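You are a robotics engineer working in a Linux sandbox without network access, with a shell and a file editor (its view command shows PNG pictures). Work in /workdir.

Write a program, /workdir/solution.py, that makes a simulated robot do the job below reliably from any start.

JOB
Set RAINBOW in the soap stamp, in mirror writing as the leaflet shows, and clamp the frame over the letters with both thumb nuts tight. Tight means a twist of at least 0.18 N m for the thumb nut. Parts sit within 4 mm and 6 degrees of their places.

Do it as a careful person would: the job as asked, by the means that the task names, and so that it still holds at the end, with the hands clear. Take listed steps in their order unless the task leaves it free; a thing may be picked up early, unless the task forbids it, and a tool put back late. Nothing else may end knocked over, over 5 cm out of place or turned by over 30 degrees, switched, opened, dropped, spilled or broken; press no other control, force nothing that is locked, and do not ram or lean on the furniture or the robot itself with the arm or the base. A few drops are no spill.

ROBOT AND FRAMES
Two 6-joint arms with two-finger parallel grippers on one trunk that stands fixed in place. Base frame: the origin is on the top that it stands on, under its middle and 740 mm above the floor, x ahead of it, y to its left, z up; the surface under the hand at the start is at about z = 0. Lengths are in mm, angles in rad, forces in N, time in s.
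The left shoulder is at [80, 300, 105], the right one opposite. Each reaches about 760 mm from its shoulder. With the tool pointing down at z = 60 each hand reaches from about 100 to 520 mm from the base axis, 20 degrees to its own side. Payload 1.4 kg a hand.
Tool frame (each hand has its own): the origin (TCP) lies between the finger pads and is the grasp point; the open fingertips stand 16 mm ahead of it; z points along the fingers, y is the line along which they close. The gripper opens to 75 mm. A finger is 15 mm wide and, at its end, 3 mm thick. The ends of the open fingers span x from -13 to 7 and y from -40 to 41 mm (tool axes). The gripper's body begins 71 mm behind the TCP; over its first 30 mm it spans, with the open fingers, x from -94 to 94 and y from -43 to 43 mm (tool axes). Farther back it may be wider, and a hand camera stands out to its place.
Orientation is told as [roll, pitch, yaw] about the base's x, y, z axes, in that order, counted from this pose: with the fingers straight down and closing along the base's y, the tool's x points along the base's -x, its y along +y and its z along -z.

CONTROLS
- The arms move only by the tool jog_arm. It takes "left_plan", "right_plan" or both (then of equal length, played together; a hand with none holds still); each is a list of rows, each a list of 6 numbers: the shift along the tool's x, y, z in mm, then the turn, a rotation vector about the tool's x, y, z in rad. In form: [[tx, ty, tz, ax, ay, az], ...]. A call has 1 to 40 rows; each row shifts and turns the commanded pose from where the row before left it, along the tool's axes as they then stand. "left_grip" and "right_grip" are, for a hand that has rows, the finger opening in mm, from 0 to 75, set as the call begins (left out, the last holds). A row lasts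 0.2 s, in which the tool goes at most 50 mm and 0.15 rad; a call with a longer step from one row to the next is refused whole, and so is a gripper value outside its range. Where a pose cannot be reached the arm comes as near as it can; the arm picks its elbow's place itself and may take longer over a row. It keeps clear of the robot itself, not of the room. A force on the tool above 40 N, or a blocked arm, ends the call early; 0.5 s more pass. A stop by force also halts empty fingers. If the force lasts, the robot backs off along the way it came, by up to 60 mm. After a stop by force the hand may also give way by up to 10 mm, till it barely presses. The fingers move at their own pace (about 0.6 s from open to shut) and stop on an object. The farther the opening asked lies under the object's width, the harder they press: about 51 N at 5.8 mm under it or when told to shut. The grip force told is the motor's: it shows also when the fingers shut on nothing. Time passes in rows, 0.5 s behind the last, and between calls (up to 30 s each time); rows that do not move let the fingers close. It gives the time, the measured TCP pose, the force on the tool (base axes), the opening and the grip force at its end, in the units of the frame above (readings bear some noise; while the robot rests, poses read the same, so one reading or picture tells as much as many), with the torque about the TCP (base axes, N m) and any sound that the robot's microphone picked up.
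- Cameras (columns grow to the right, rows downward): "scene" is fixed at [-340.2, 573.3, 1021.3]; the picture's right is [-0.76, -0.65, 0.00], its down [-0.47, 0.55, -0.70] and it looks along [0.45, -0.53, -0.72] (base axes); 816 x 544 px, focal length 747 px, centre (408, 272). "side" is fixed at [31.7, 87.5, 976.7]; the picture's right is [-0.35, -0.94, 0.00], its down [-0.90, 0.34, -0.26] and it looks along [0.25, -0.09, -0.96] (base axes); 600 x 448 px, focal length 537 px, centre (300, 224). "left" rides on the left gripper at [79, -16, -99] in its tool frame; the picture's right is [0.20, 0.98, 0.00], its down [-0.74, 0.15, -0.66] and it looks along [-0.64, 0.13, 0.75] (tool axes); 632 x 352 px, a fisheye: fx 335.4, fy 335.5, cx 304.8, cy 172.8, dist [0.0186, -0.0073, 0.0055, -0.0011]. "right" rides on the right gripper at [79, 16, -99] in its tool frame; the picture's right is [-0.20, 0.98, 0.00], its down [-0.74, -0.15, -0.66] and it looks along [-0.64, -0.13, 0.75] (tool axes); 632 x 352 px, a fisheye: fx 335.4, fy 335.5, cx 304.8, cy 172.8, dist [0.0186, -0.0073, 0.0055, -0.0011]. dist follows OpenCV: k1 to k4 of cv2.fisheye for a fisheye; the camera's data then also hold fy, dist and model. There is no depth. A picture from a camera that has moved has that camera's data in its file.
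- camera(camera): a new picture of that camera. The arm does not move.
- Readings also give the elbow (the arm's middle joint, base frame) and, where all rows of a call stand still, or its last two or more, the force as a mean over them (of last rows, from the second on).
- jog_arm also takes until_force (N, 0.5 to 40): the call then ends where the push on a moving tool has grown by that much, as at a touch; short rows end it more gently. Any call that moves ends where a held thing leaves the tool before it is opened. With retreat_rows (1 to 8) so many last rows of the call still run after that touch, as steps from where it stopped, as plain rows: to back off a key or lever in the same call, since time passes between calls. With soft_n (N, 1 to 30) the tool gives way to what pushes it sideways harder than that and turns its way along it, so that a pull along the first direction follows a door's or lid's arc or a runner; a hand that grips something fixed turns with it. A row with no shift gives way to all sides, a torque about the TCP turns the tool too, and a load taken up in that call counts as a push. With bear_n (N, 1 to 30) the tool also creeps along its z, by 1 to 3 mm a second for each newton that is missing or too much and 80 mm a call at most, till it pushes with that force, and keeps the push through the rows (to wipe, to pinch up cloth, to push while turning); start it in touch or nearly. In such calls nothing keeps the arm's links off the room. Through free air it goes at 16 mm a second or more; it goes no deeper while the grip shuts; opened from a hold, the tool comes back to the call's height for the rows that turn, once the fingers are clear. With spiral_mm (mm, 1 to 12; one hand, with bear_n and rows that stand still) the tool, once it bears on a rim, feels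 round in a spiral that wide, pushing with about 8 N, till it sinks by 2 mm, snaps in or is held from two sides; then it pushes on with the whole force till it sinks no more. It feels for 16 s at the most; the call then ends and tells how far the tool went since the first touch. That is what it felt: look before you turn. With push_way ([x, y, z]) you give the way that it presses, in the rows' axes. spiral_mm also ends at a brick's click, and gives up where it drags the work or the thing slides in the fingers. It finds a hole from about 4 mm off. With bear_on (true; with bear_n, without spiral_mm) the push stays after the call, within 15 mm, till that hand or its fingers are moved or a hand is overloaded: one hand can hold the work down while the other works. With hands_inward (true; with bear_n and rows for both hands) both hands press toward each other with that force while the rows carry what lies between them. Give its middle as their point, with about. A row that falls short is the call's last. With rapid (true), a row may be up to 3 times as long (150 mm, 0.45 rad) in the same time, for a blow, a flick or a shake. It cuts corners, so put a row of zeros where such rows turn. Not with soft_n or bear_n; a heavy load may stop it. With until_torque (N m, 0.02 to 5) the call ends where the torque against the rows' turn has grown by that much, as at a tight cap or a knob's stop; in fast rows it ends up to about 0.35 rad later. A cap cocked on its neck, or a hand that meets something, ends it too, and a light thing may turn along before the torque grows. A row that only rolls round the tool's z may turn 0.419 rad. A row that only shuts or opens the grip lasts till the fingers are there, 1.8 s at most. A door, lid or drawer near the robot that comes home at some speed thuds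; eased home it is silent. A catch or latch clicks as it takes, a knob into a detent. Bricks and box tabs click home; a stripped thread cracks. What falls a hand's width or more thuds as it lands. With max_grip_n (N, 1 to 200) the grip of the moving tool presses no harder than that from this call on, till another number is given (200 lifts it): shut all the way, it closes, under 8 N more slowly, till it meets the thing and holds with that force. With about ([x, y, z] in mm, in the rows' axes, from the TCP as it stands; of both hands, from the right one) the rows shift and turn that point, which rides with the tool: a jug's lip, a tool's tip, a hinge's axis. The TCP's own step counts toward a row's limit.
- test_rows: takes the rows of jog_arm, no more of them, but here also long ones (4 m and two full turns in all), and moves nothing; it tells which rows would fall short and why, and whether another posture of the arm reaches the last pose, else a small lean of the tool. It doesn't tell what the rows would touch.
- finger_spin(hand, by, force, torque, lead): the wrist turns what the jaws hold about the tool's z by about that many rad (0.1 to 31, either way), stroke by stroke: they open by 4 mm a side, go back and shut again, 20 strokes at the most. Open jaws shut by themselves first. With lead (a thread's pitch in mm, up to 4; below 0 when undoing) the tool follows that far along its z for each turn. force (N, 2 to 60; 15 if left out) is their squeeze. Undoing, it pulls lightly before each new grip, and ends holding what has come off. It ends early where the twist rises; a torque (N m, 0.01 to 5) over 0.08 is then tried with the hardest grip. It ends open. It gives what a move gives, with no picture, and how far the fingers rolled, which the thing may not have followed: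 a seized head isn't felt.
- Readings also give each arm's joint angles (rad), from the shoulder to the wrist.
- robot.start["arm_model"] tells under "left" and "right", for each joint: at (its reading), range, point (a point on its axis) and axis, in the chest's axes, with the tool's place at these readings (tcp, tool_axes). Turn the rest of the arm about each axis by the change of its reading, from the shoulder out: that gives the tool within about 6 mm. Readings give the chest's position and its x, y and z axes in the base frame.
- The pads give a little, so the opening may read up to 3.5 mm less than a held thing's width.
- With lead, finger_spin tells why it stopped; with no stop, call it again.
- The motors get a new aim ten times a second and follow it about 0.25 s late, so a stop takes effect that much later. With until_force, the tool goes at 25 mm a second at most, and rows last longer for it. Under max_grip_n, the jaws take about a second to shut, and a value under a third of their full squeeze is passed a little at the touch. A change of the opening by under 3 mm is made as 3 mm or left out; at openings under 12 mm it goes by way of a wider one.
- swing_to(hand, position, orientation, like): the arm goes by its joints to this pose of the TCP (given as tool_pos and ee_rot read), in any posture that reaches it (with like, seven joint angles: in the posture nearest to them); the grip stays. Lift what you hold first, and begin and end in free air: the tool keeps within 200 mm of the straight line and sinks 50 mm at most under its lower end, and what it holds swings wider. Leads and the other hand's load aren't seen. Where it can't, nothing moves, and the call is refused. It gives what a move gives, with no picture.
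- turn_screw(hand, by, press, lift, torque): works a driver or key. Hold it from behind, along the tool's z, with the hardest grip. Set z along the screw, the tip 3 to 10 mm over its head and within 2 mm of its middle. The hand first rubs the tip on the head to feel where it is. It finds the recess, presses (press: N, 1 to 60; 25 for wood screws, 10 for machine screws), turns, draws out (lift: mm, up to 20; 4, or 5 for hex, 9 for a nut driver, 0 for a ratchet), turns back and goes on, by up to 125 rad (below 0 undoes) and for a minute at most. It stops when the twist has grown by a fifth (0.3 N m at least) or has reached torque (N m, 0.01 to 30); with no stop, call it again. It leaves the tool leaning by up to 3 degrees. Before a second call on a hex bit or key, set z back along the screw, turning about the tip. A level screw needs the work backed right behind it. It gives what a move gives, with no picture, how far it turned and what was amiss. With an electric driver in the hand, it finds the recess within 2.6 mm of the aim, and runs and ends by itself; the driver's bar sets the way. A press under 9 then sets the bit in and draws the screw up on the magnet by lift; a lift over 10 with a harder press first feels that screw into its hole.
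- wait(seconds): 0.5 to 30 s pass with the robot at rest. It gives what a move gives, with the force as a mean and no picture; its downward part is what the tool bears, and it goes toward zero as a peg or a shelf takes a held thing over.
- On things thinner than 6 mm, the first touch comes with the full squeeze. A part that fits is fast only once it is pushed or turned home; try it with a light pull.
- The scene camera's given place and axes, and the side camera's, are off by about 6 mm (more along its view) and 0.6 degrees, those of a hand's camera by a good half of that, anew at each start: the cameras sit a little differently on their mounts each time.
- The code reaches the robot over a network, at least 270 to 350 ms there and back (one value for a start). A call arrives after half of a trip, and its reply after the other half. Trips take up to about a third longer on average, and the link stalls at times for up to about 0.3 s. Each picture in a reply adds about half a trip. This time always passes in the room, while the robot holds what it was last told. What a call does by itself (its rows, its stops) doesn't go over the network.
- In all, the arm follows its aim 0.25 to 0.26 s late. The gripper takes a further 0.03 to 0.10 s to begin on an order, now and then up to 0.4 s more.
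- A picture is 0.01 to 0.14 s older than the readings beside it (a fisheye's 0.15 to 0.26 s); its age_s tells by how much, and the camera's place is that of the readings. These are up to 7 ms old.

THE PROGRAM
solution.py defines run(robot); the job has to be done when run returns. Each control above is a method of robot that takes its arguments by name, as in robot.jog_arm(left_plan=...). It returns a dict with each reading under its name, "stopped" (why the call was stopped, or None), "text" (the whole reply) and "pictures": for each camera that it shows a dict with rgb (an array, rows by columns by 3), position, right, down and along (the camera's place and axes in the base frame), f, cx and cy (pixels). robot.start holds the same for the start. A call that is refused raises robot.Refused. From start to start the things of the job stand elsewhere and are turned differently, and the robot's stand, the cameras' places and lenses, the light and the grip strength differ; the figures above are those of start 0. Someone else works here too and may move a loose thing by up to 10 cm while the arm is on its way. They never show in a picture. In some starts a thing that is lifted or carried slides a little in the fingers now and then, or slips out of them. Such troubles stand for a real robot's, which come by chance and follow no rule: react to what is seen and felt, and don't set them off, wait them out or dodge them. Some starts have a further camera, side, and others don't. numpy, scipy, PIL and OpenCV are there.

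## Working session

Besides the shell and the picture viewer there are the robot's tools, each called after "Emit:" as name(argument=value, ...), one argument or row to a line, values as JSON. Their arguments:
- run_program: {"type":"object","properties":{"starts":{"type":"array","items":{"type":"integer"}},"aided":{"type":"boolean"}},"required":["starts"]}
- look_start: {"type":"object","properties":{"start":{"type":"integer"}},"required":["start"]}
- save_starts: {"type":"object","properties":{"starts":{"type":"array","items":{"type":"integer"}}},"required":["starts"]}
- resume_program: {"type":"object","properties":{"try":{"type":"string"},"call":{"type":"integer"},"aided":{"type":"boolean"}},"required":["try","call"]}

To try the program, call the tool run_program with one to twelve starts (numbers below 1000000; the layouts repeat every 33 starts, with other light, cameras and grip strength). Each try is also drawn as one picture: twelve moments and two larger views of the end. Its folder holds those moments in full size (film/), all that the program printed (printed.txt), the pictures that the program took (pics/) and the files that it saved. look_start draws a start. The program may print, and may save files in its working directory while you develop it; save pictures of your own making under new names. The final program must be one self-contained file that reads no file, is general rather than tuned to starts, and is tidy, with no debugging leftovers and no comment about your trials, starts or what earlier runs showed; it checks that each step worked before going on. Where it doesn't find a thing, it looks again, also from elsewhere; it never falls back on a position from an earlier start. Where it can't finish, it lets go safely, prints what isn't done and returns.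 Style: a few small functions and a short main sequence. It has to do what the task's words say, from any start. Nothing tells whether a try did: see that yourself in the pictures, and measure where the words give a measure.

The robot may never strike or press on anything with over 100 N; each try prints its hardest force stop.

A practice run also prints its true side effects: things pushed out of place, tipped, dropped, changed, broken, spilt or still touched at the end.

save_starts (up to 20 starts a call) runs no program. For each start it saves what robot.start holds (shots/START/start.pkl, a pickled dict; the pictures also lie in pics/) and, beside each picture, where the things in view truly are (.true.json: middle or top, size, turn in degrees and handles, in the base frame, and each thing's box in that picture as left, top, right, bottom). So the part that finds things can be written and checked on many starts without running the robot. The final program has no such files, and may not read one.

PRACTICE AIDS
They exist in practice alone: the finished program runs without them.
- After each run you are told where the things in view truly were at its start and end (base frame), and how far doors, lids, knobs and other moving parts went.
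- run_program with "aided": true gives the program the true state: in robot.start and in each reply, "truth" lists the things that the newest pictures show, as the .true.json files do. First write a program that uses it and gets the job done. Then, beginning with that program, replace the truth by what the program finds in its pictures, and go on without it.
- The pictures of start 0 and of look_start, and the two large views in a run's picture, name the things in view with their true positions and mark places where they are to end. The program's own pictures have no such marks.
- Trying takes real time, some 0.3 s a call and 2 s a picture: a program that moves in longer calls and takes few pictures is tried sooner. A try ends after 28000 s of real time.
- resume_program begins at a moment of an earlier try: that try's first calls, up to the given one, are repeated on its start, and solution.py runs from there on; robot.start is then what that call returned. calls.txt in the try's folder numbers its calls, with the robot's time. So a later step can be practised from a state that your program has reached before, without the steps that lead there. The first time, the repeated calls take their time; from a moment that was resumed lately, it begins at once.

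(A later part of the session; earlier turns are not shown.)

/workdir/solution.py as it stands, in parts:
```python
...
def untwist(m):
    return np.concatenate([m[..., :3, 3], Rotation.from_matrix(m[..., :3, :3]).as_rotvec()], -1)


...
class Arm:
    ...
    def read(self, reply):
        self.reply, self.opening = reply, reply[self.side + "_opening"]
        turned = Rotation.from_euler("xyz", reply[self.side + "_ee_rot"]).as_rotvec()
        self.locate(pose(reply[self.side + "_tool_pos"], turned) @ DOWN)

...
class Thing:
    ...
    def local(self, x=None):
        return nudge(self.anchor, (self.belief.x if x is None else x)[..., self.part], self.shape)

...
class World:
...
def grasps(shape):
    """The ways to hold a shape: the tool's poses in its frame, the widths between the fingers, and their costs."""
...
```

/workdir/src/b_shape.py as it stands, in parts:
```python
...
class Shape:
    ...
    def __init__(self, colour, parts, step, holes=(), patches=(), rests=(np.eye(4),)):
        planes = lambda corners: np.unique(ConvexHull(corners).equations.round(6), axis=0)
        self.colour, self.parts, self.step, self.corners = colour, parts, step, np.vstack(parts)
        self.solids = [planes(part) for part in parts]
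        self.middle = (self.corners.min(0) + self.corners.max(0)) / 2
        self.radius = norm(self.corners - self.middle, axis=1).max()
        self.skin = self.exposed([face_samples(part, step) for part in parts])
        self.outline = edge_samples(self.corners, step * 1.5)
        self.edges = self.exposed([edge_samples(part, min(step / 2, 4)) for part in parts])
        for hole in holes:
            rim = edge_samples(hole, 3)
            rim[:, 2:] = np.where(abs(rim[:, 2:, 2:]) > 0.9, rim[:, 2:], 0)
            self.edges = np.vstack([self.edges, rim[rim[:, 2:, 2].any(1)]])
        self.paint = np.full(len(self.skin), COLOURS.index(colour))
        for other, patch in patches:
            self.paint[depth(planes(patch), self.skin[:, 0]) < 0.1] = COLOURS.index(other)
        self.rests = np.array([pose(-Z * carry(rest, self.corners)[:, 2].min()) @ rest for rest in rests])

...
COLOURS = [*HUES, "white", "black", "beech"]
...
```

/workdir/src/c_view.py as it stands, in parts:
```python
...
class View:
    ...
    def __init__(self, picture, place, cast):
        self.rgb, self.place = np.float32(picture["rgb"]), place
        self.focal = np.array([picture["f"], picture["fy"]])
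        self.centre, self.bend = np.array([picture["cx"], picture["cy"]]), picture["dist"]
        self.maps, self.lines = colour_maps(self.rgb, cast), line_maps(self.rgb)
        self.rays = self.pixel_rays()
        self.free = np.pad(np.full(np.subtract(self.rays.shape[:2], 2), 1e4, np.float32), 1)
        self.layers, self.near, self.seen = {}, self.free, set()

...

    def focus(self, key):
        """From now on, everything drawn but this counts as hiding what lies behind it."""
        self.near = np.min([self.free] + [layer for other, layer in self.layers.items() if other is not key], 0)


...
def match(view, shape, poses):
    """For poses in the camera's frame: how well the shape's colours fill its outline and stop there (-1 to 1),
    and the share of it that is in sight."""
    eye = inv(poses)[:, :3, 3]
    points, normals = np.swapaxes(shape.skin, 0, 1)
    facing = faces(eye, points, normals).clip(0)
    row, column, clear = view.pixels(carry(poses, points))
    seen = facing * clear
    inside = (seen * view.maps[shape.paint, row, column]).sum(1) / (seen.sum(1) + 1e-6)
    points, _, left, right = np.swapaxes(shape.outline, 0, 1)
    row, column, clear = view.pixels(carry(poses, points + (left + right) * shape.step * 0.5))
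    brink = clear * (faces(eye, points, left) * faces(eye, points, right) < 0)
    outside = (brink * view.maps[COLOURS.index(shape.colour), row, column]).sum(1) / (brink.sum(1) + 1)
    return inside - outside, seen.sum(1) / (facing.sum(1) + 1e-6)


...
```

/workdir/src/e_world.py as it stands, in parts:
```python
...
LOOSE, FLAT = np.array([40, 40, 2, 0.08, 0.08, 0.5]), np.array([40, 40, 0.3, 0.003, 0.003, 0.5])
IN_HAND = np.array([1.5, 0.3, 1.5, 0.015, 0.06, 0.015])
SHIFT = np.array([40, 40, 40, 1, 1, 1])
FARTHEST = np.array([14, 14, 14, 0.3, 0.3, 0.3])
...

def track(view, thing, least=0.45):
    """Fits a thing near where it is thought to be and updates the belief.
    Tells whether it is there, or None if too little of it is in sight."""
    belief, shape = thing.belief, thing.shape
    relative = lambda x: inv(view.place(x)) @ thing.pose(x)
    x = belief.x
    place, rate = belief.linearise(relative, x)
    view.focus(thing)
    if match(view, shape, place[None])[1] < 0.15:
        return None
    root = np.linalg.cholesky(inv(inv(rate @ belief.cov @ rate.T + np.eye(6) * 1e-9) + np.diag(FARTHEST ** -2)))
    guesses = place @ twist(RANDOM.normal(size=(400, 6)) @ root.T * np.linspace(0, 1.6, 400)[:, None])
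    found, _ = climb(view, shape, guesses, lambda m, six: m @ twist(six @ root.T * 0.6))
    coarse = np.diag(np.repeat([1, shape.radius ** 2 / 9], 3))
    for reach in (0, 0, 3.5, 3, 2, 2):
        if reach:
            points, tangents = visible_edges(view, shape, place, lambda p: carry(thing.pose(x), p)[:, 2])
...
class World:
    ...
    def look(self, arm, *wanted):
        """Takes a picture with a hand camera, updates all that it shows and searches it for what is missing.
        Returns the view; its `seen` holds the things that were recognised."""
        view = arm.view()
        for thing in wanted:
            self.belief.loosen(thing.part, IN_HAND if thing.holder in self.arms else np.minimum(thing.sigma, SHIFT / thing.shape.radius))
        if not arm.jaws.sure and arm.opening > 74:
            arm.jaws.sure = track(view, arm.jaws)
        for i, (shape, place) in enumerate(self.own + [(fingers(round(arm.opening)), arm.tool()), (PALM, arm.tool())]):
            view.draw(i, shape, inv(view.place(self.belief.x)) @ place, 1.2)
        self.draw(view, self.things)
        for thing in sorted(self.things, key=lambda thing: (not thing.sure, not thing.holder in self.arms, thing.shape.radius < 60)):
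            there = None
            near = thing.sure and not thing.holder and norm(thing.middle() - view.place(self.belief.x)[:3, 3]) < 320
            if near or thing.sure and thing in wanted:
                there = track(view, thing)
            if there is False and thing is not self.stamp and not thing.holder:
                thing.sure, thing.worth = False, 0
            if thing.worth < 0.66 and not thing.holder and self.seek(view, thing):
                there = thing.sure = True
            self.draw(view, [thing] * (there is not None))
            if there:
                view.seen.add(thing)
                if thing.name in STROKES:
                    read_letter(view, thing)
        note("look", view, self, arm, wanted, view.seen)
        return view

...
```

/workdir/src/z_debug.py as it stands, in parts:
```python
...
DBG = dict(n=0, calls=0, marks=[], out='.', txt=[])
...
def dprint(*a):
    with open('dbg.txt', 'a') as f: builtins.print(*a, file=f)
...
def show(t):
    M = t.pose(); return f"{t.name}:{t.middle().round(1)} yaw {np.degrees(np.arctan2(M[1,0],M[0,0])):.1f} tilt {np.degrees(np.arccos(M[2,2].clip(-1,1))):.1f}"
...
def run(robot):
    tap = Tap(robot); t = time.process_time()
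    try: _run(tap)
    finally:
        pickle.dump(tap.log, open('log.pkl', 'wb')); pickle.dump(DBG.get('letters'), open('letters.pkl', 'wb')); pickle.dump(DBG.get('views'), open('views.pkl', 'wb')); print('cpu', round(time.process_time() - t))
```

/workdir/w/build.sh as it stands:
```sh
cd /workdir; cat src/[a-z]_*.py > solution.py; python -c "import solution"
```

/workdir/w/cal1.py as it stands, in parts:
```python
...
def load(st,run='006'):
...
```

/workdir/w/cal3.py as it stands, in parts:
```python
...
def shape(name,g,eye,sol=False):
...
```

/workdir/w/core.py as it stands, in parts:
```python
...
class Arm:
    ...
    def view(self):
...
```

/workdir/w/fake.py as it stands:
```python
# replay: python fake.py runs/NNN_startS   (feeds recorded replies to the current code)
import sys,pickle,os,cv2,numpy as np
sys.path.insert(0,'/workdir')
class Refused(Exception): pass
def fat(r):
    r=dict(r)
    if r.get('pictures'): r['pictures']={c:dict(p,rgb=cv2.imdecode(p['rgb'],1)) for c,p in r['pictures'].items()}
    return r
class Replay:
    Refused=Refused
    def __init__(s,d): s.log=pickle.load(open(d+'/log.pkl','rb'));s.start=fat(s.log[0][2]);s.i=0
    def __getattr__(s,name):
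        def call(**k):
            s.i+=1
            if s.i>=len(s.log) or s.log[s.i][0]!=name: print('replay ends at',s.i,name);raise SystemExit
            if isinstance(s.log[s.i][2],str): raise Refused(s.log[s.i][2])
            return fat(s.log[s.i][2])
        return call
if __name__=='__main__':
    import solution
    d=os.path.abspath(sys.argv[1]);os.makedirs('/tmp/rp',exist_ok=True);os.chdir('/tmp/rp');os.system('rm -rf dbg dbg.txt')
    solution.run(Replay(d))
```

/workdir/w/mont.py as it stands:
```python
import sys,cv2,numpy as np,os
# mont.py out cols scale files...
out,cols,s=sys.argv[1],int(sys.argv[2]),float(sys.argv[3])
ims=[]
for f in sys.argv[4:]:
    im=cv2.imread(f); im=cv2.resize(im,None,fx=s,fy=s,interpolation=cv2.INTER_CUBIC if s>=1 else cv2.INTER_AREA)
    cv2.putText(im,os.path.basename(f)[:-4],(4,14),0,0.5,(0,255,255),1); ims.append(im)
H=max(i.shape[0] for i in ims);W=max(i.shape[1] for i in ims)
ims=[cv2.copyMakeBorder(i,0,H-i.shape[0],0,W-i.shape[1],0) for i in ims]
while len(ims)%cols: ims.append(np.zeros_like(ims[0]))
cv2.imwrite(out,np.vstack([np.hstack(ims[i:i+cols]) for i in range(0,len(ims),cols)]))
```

View /tmp/m.png

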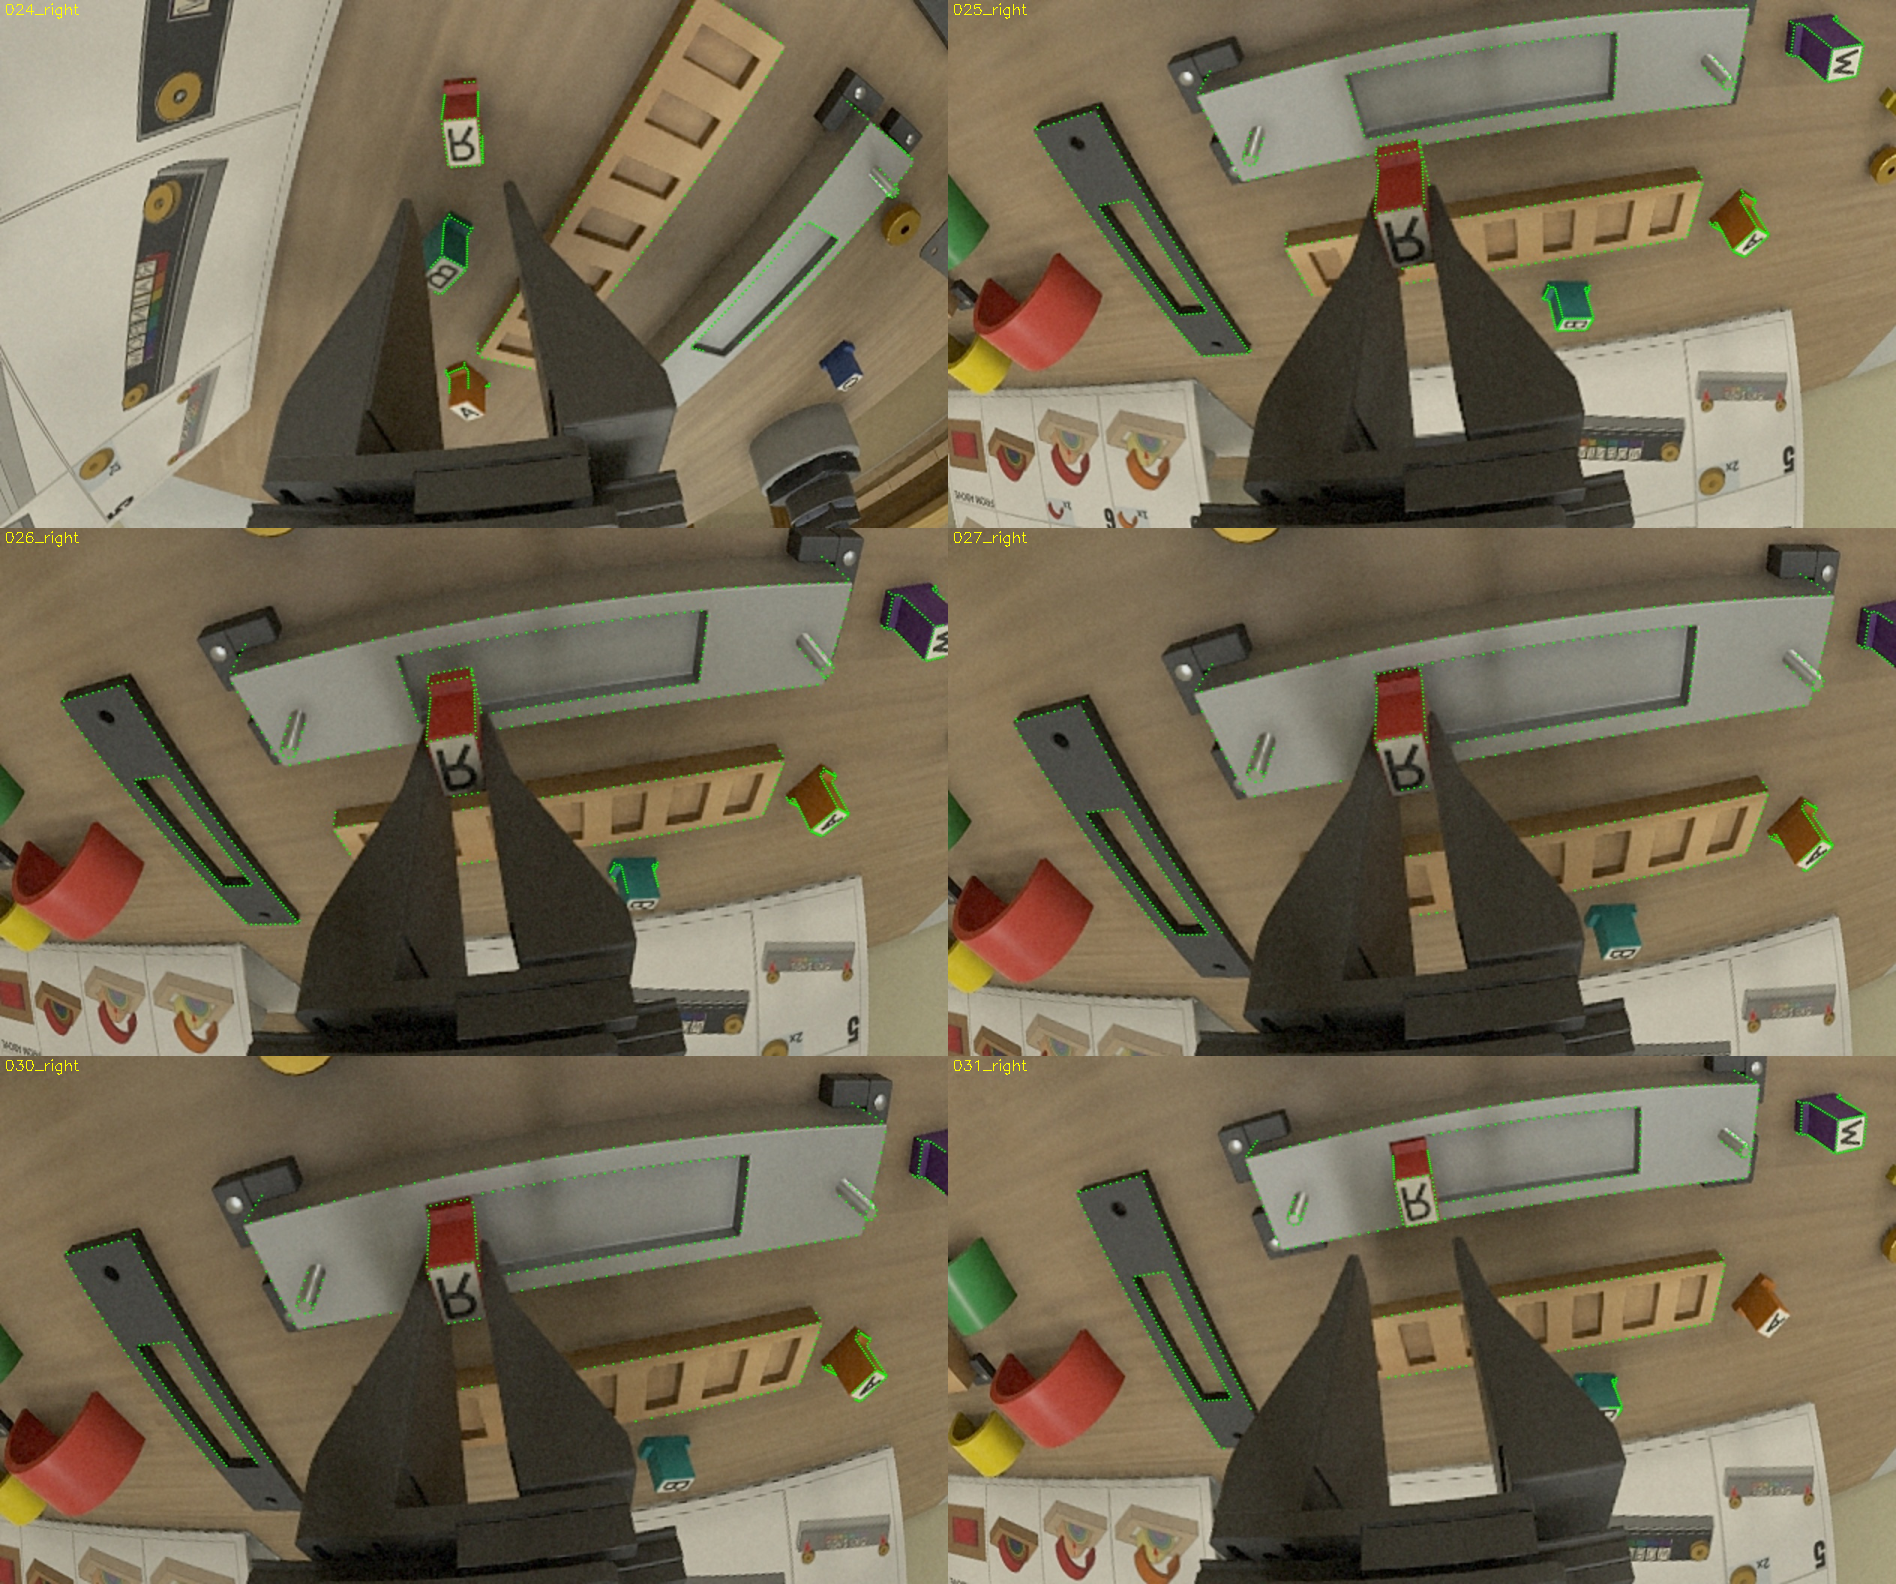

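```bash
cd /workdir/runs/012_start0; python ../../w/mont.py /tmp/m.png 2 0.75 dbg/039_*.jpg dbg/04[0134]_*.jpg dbg/047_*.jpg
```

```text
(no output)
```

View /tmp/m.png

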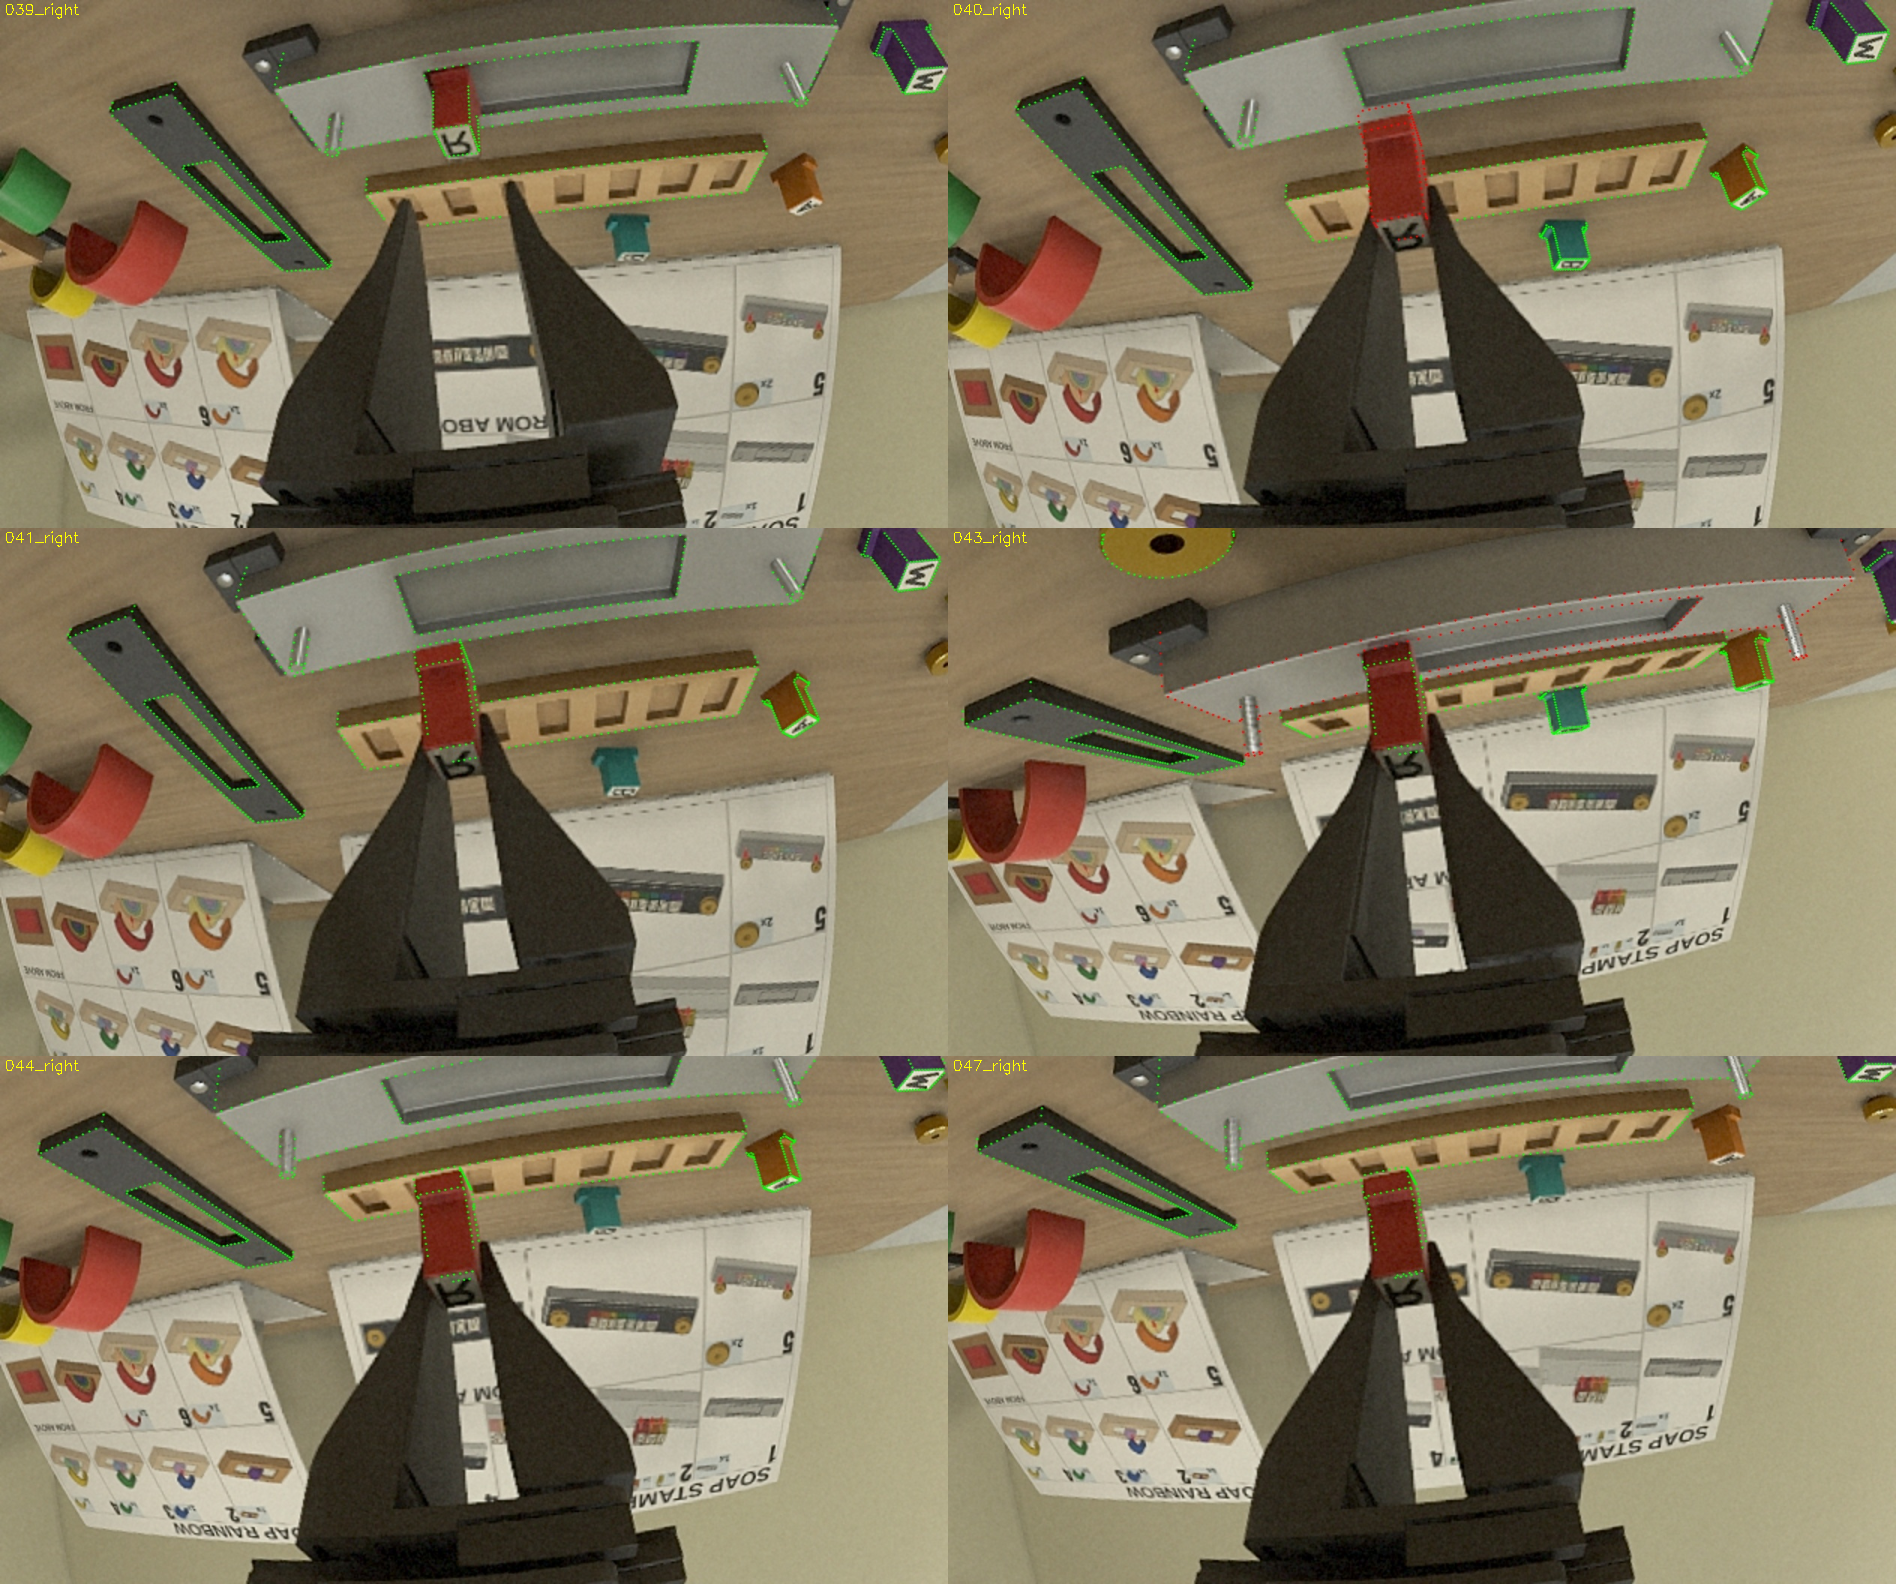

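```bash
cd /workdir; cat >> src/z_debug.py <<'EOF'
def get_state(w):
    nm = lambda h: None if h is None else getattr(h, 'side', None) or h.name
    th = lambda t: {k: (nm(v) if k == 'holder' else v) for k, v in vars(t).items() if k not in ('shape', 'belief', 'sigma')}
    return pickle.loads(pickle.dumps(dict(x=w.belief.x, cov=w.belief.cov.astype(float), things=[th(t) for t in w.things], jaws=[th(a.jaws) for a in w.arms],
        arms=[{k: (nm(v) if k == 'held' else v) for k, v in vars(a).items() if k not in ('robot', 'belief', 'jaws', 'reply')} for a in w.arms])))
def set_state(w, s):
    s = pickle.loads(pickle.dumps(s)); by = {None: None, **{t.name: t for t in w.things}, **{a.side: a for a in w.arms}}
    w.belief.x, w.belief.cov = s['x'], s['cov']
    for t, d in zip(w.things + [a.jaws for a in w.arms], s['things'] + s['jaws']): vars(t).update(d); t.holder = by[d['holder']]
    for a, d in zip(w.arms, s['arms']): vars(a).update(d); a.held = by[d['held']]
    if 'votes' in s: w.votes, w.room = s['votes'].astype(float), s['room'].astype(float)
_look, _mount = World.look, mount
def look(w, arm, *wanted):
    DBG.setdefault('states', []).append((DBG['n'], DBG['calls'], arm.side, [t.name for t in wanted], get_state(w)))
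    return _look(w, arm, *wanted)
World.look = look
def mount(w, thing, *a, **k):
    dprint('==== mount', thing.name, 'at call', DBG['calls'])
    DBG.setdefault('mounts', {})[thing.name] = DBG['calls'], dict(get_state(w), votes=w.votes.astype('f2'), room=w.room.astype('f2'))
    return _mount(w, thing, *a, **k)
EOF
python - <<'EOF'
import re
p='/workdir/src/z_debug.py';s=open(p).read()
s=s.replace("pickle.dump(DBG.get('views'), open('views.pkl', 'wb'));","pickle.dump(DBG.get('views'), open('views.pkl', 'wb')); pickle.dump((DBG.get('states'), DBG.get('mounts')), open('states.pkl', 'wb'));")
open(p,'w').write(s)
EOF
sh w/build.sh; export OMP_NUM_THREADS=1; cd w; (time python fake.py ../runs/012_start0) 2>&1 | tail -8; cp /tmp/rp/states.pkl ../runs/012_start0/; diff <(cut -c1-100 /tmp/rp/dbg.txt | grep -v mount) <(cut -c1-100 ../runs/012_start0/dbg.txt) | head -5
cat > relook.py <<'EOF'
# relook.py run n1 n2 ...  : redo single looks with the current code from the recorded state
import sys,pickle,os,glob
sys.path.insert(0,'/workdir')
from fake import *
import solution as S
def setup(run):
    d=glob.glob(f'/workdir/runs/{int(run):03d}_*')[0] if run.isdigit() else '/workdir/runs/'+run
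    R=Replay(d);states,mounts=pickle.load(open(d+'/states.pkl','rb'))
    return R,S.World(R),{s[0]:s for s in states},mounts
def restore(R,w,st):
    n,call,side,wanted,state=st
    S.set_state(w,state);R.i=call;S.DBG['n']=n;S.DBG['calls']=call
    return [a for a in w.arms if a.side==side][0],[t for t in w.things if t.name in wanted]
if __name__=='__main__':
    R,w,states,_=setup(sys.argv[1]);os.makedirs('/tmp/rl',exist_ok=True);os.chdir('/tmp/rl');os.system('rm -rf dbg dbg.txt')
    S.dprint=lambda *a:print(' '.join(map(str,a))[:260])
    for n in sys.argv[2:]:
        arm,wanted=restore(R,w,states[int(n)])
        v=S._look(w,arm,*wanted)
        for t in wanted:
            if t.holder is arm: print('   hold',S.untwist(t.local()@S.grasps(t.shape)[0][t.grasp]))
            elif t.holder: print('   in stamp',S.untwist(t.local()))
            else: print('  ',S.show(t))
EOF
python relook.py 12 25 40 41
```

```text
    return _mount(w, thing, *a, **k)
  File "/workdir/solution.py", line 1156, in mount
    raise Trouble(f"{thing.name} could not be put in its place")
solution.Trouble: R could not be put in its place

real	1m17.894s
user	1m17.233s
sys	0m0.627s
#25 c65 look r [ 218. -173.   92.] ['stamp', 'R']: R .61m.61/.79/.85/1 stamp .76m.73/.96/.92/2 frame .95m.86/1/1/3 rack .52m.58/.71/1/1 A .79m.75/1/.91/1 [+1.26] B .81m.76/1/.94/1 [+.19] W .84m.76/1/.81/2 [+1.45]
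   stamp:[ 216.5 -140.8   20.3] yaw -89.9 tilt 0.1
   hold [-2.08 -0.31  1.88 -0.   -0.   -0.  ]
#40 c111 look r [ 215. -177.   91.] ['stamp', 'R']: R .75m.65/.94/.51/4 stamp .78m.70/.76/.96/10 frame .91m.88/1/.97/3 rack .48m.61/.83/1/1 A .82m.77/1/.89/1 [+4.55] B .85m.76/1/.90/0 [+.30] W .91m.77/.83/.87/3 [+4.52]
   stamp:[ 215.6 -142.4   20.8] yaw -89.9 tilt 0.5
   hold [ 0.13 -0.39 -0.82  0.    0.1   0.  ]
#41 c112 look r [ 215. -177.   91.] ['stamp', 'R']: R .77m.65/.97/.46/3 stamp .80m.70/.75/.96/2 frame .89m.87/1/.99/1 rack .45m.59/.83/.99/0 A .81m.76/1/.94/0 [+4.78] W .89m.76/.82/.95/1 [+4.87]
   stamp:[ 215.6 -142.5   20.8] yaw -89.9 tilt 0.5
   hold [0.28 0.38 1.54 0.04 0.3  0.  ]
```

```bash
cd /workdir/w; export OMP_NUM_THREADS=1; cat > maps.py <<'EOF'
# maps.py run n x0 y0 x1 y1 colours...
from relook import *
R,w,states,_=setup(sys.argv[1]);arm,wanted=restore(R,w,states[int(sys.argv[2])]);v=arm.view()
x0,y0,x1,y1=map(int,sys.argv[3:7]);ims=[(255*(v.rgb/255)**.7)[y0:y1,x0:x1,::-1]]+[np.repeat(v.maps[S.COLOURS.index(c)][y0:y1,x0:x1,None],3,2)*255 for c in sys.argv[7:]]
im=np.hstack(ims).clip(0,255).astype('u1');s=min(6,1600/im.shape[1]);cv2.imwrite('/tmp/m.png',cv2.resize(im,None,fx=s,fy=s,interpolation=cv2.INTER_CUBIC))
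EOF
python maps.py 12 43 240 20 360 190 red white black wood grey brass
```

```text
(no output)
```

View /tmp/m.png

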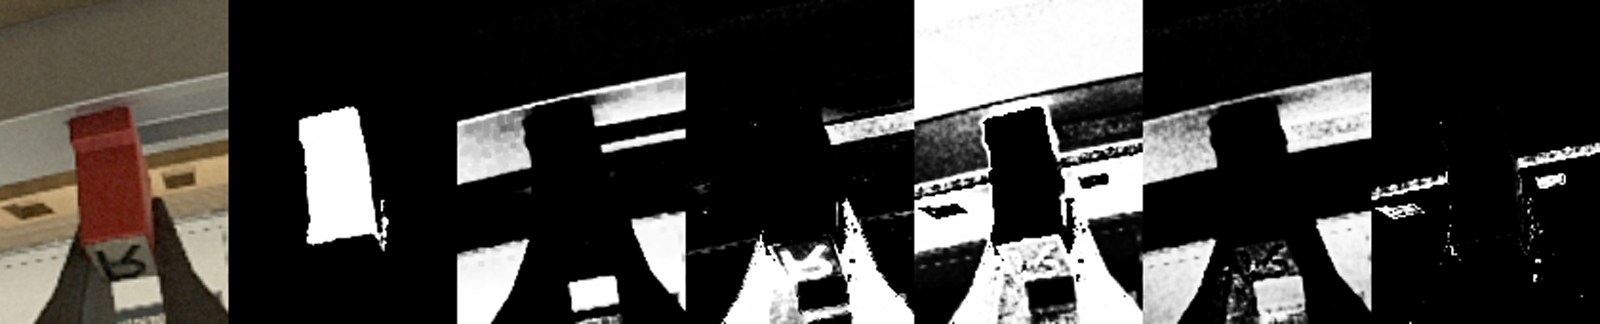

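```bash
cd /workdir; python - <<'EOF'
def sub(p,*pairs):
    p='/workdir/src/'+p;s=open(p).read()
    for a,b in zip(pairs[::2],pairs[1::2]):
        assert s.count(a)==1,(p,a,s.count(a));s=s.replace(a,b)
    open(p,'w').write(s)
open('/workdir/w/ed.py','w').write('''def sub(p,*pairs):
    p='/workdir/src/'+p;s=open(p).read()
    for a,b in zip(pairs[::2],pairs[1::2]):
        assert s.count(a)==1,(p,a,s.count(a));s=s.replace(a,b)
    open(p,'w').write(s)
''')
sub('b_shape.py','''        self.rests = np.array''','''        self.pale = np.isin(self.paint, [COLOURS.index("white"), COLOURS.index("wood")])
        self.rests = np.array''')
sub('c_view.py','''        self.layers, self.near, self.seen = {}, self.free, set()''','''        self.layers, self.seen = {}, set()
        self.focus(None)''',
'''    def focus(self, key):
        """From now on, everything drawn but this counts as hiding what lies behind it."""
''','''    def focus(self, key, shaded=False):
        """From now on, everything drawn but this counts as hiding what lies behind it.
        In the hand's shade, pale faces may look like wood."""
        self.dull = 0.85 * shaded * self.maps[[COLOURS.index(name) for name in ("wood", "grey", "white")]].sum(0).clip(0, 1)
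''',
'''    inside = (seen * view.maps[shape.paint, row, column]).sum(1) / (seen.sum(1) + 1e-6)''',
'''    fill = np.maximum(view.maps[shape.paint, row, column], shape.pale * view.dull[row, column])
    inside = (seen * fill).sum(1) / (seen.sum(1) + 1e-6)''')
sub('e_world.py','''IN_HAND = np.array([1.5, 0.3, 1.5, 0.015, 0.06, 0.015])
SHIFT = np.array([40, 40, 40, 1, 1, 1])''','''IN_HAND = np.array([1.2, 0.3, 1.2, 0.01, 0.03, 0.01])
SHIFT = np.array([40, 40, 0, 0, 0, 1])''',
'''def track(view, thing, least=0.45):''','''def track(view, thing, least=0.45, shaded=False):''',
'''    view.focus(thing)
    if match''','''    view.focus(thing, shaded)
    if match''',
'''                there = track(view, thing)
''','''                there = track(view, thing, shaded=thing in wanted)
''')
EOF
sh w/build.sh; cd w; export OMP_NUM_THREADS=1; python relook.py 12 24 25 26 27 34 35 40 41 43 | cut -c1-130
```

```text
#24 c59 look r [ 394. -167.   84.] ['R']: stamp .51m.56/.76/.86/3 rack .58m.62/.76/1/3 R .82m.80/1/.75/7 [+.87] A .83m.61/.49/.67/
   R:[ 394.2 -165.    13.3] yaw 26.3 tilt 1.3
#25 c65 look r [ 218. -173.   92.] ['stamp', 'R']: R .82m.71/.80/.86/2 stamp .92m.80/.96/.92/2 frame .94m.86/1/1/3 rack .52m.58/.7
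   stamp:[ 216.6 -140.8   20.1] yaw -89.9 tilt 0.0
   hold [-2.03 -0.4   1.81 -0.   -0.01 -0.  ]
#26 c67 look r [ 216. -174.   60.] ['stamp', 'R']: R .83m.72/.82/.85/0 stamp .89m.75/.93/.92/2 frame .88m.85/1/.99/0 rack .55m.57/
   stamp:[ 216.4 -141.    20.4] yaw -89.8 tilt 0.2
   hold [-2.1  -0.53  1.97 -0.01 -0.   -0.  ]
#27 c71 look r [ 218. -184.   47.] ['stamp', 'R']: R .90m.66/.54/.72/3 stamp .89m.75/.95/.89/1 frame .91m.78/.76/.99/1 rack .54m.5
   stamp:[ 216.3 -141.2   20.3] yaw -89.9 tilt 0.3
   hold [-1.13 -0.33  2.84 -0.01  0.01  0.01]
#34 c92 look r [ 219. -176.   93.] ['stamp', 'R']: R .86m.76/.88/.60/9 stamp .92m.80/.92/.93/2 frame .92m.85/1/.98/6 rack .52m.59/
   stamp:[ 215.5 -142.1   20.7] yaw -90.0 tilt 0.4
   hold [-0.53 -0.53 -0.66  0.   -0.05 -0.01]
#35 c94 look r [ 219. -175.   63.] ['stamp', 'R']: R .85m.78/.89/.75/5 stamp .88m.75/.92/.93/1 frame .92m.86/1/.99/0 rack .54m.57/
   stamp:[ 215.4 -142.3   20.7] yaw -90.0 tilt 0.4
   hold [ 0.58 -0.79 -2.51 -0.01 -0.07 -0.01]
#40 c111 look r [ 215. -177.   91.] ['stamp', 'R']: R .87m.76/.92/.89/8 stamp .91m.76/.76/.96/11 frame .91m.88/1/.97/3 rack .48m.6
   stamp:[ 215.6 -142.4   20.7] yaw -89.9 tilt 0.5
   hold [ 0.63 -0.39 -3.08 -0.01 -0.05 -0.01]
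#41 c112 look r [ 215. -177.   91.] ['stamp', 'R']: R .91m.78/.92/.92/1 stamp .91m.76/.76/.96/2 frame .89m.87/1/.99/1 rack .46m.59
   stamp:[ 215.6 -142.5   20.8] yaw -89.9 tilt 0.5
   hold [ 0.81 -0.53 -3.4  -0.01 -0.06 -0.01]
#43 c118 look r [ 209. -184.   54.] ['stamp', 'R']: R .87m.71/.88/.60/7 stamp .46m.55/.92/.87/5 frame .86m.83/1/.99/1 rack .43m.52
   stamp:[ 215.6 -142.1   20.2] yaw -89.9 tilt 0.6
   hold [-4.16 -0.96  4.34 -0.01  0.22  0.  ]
```

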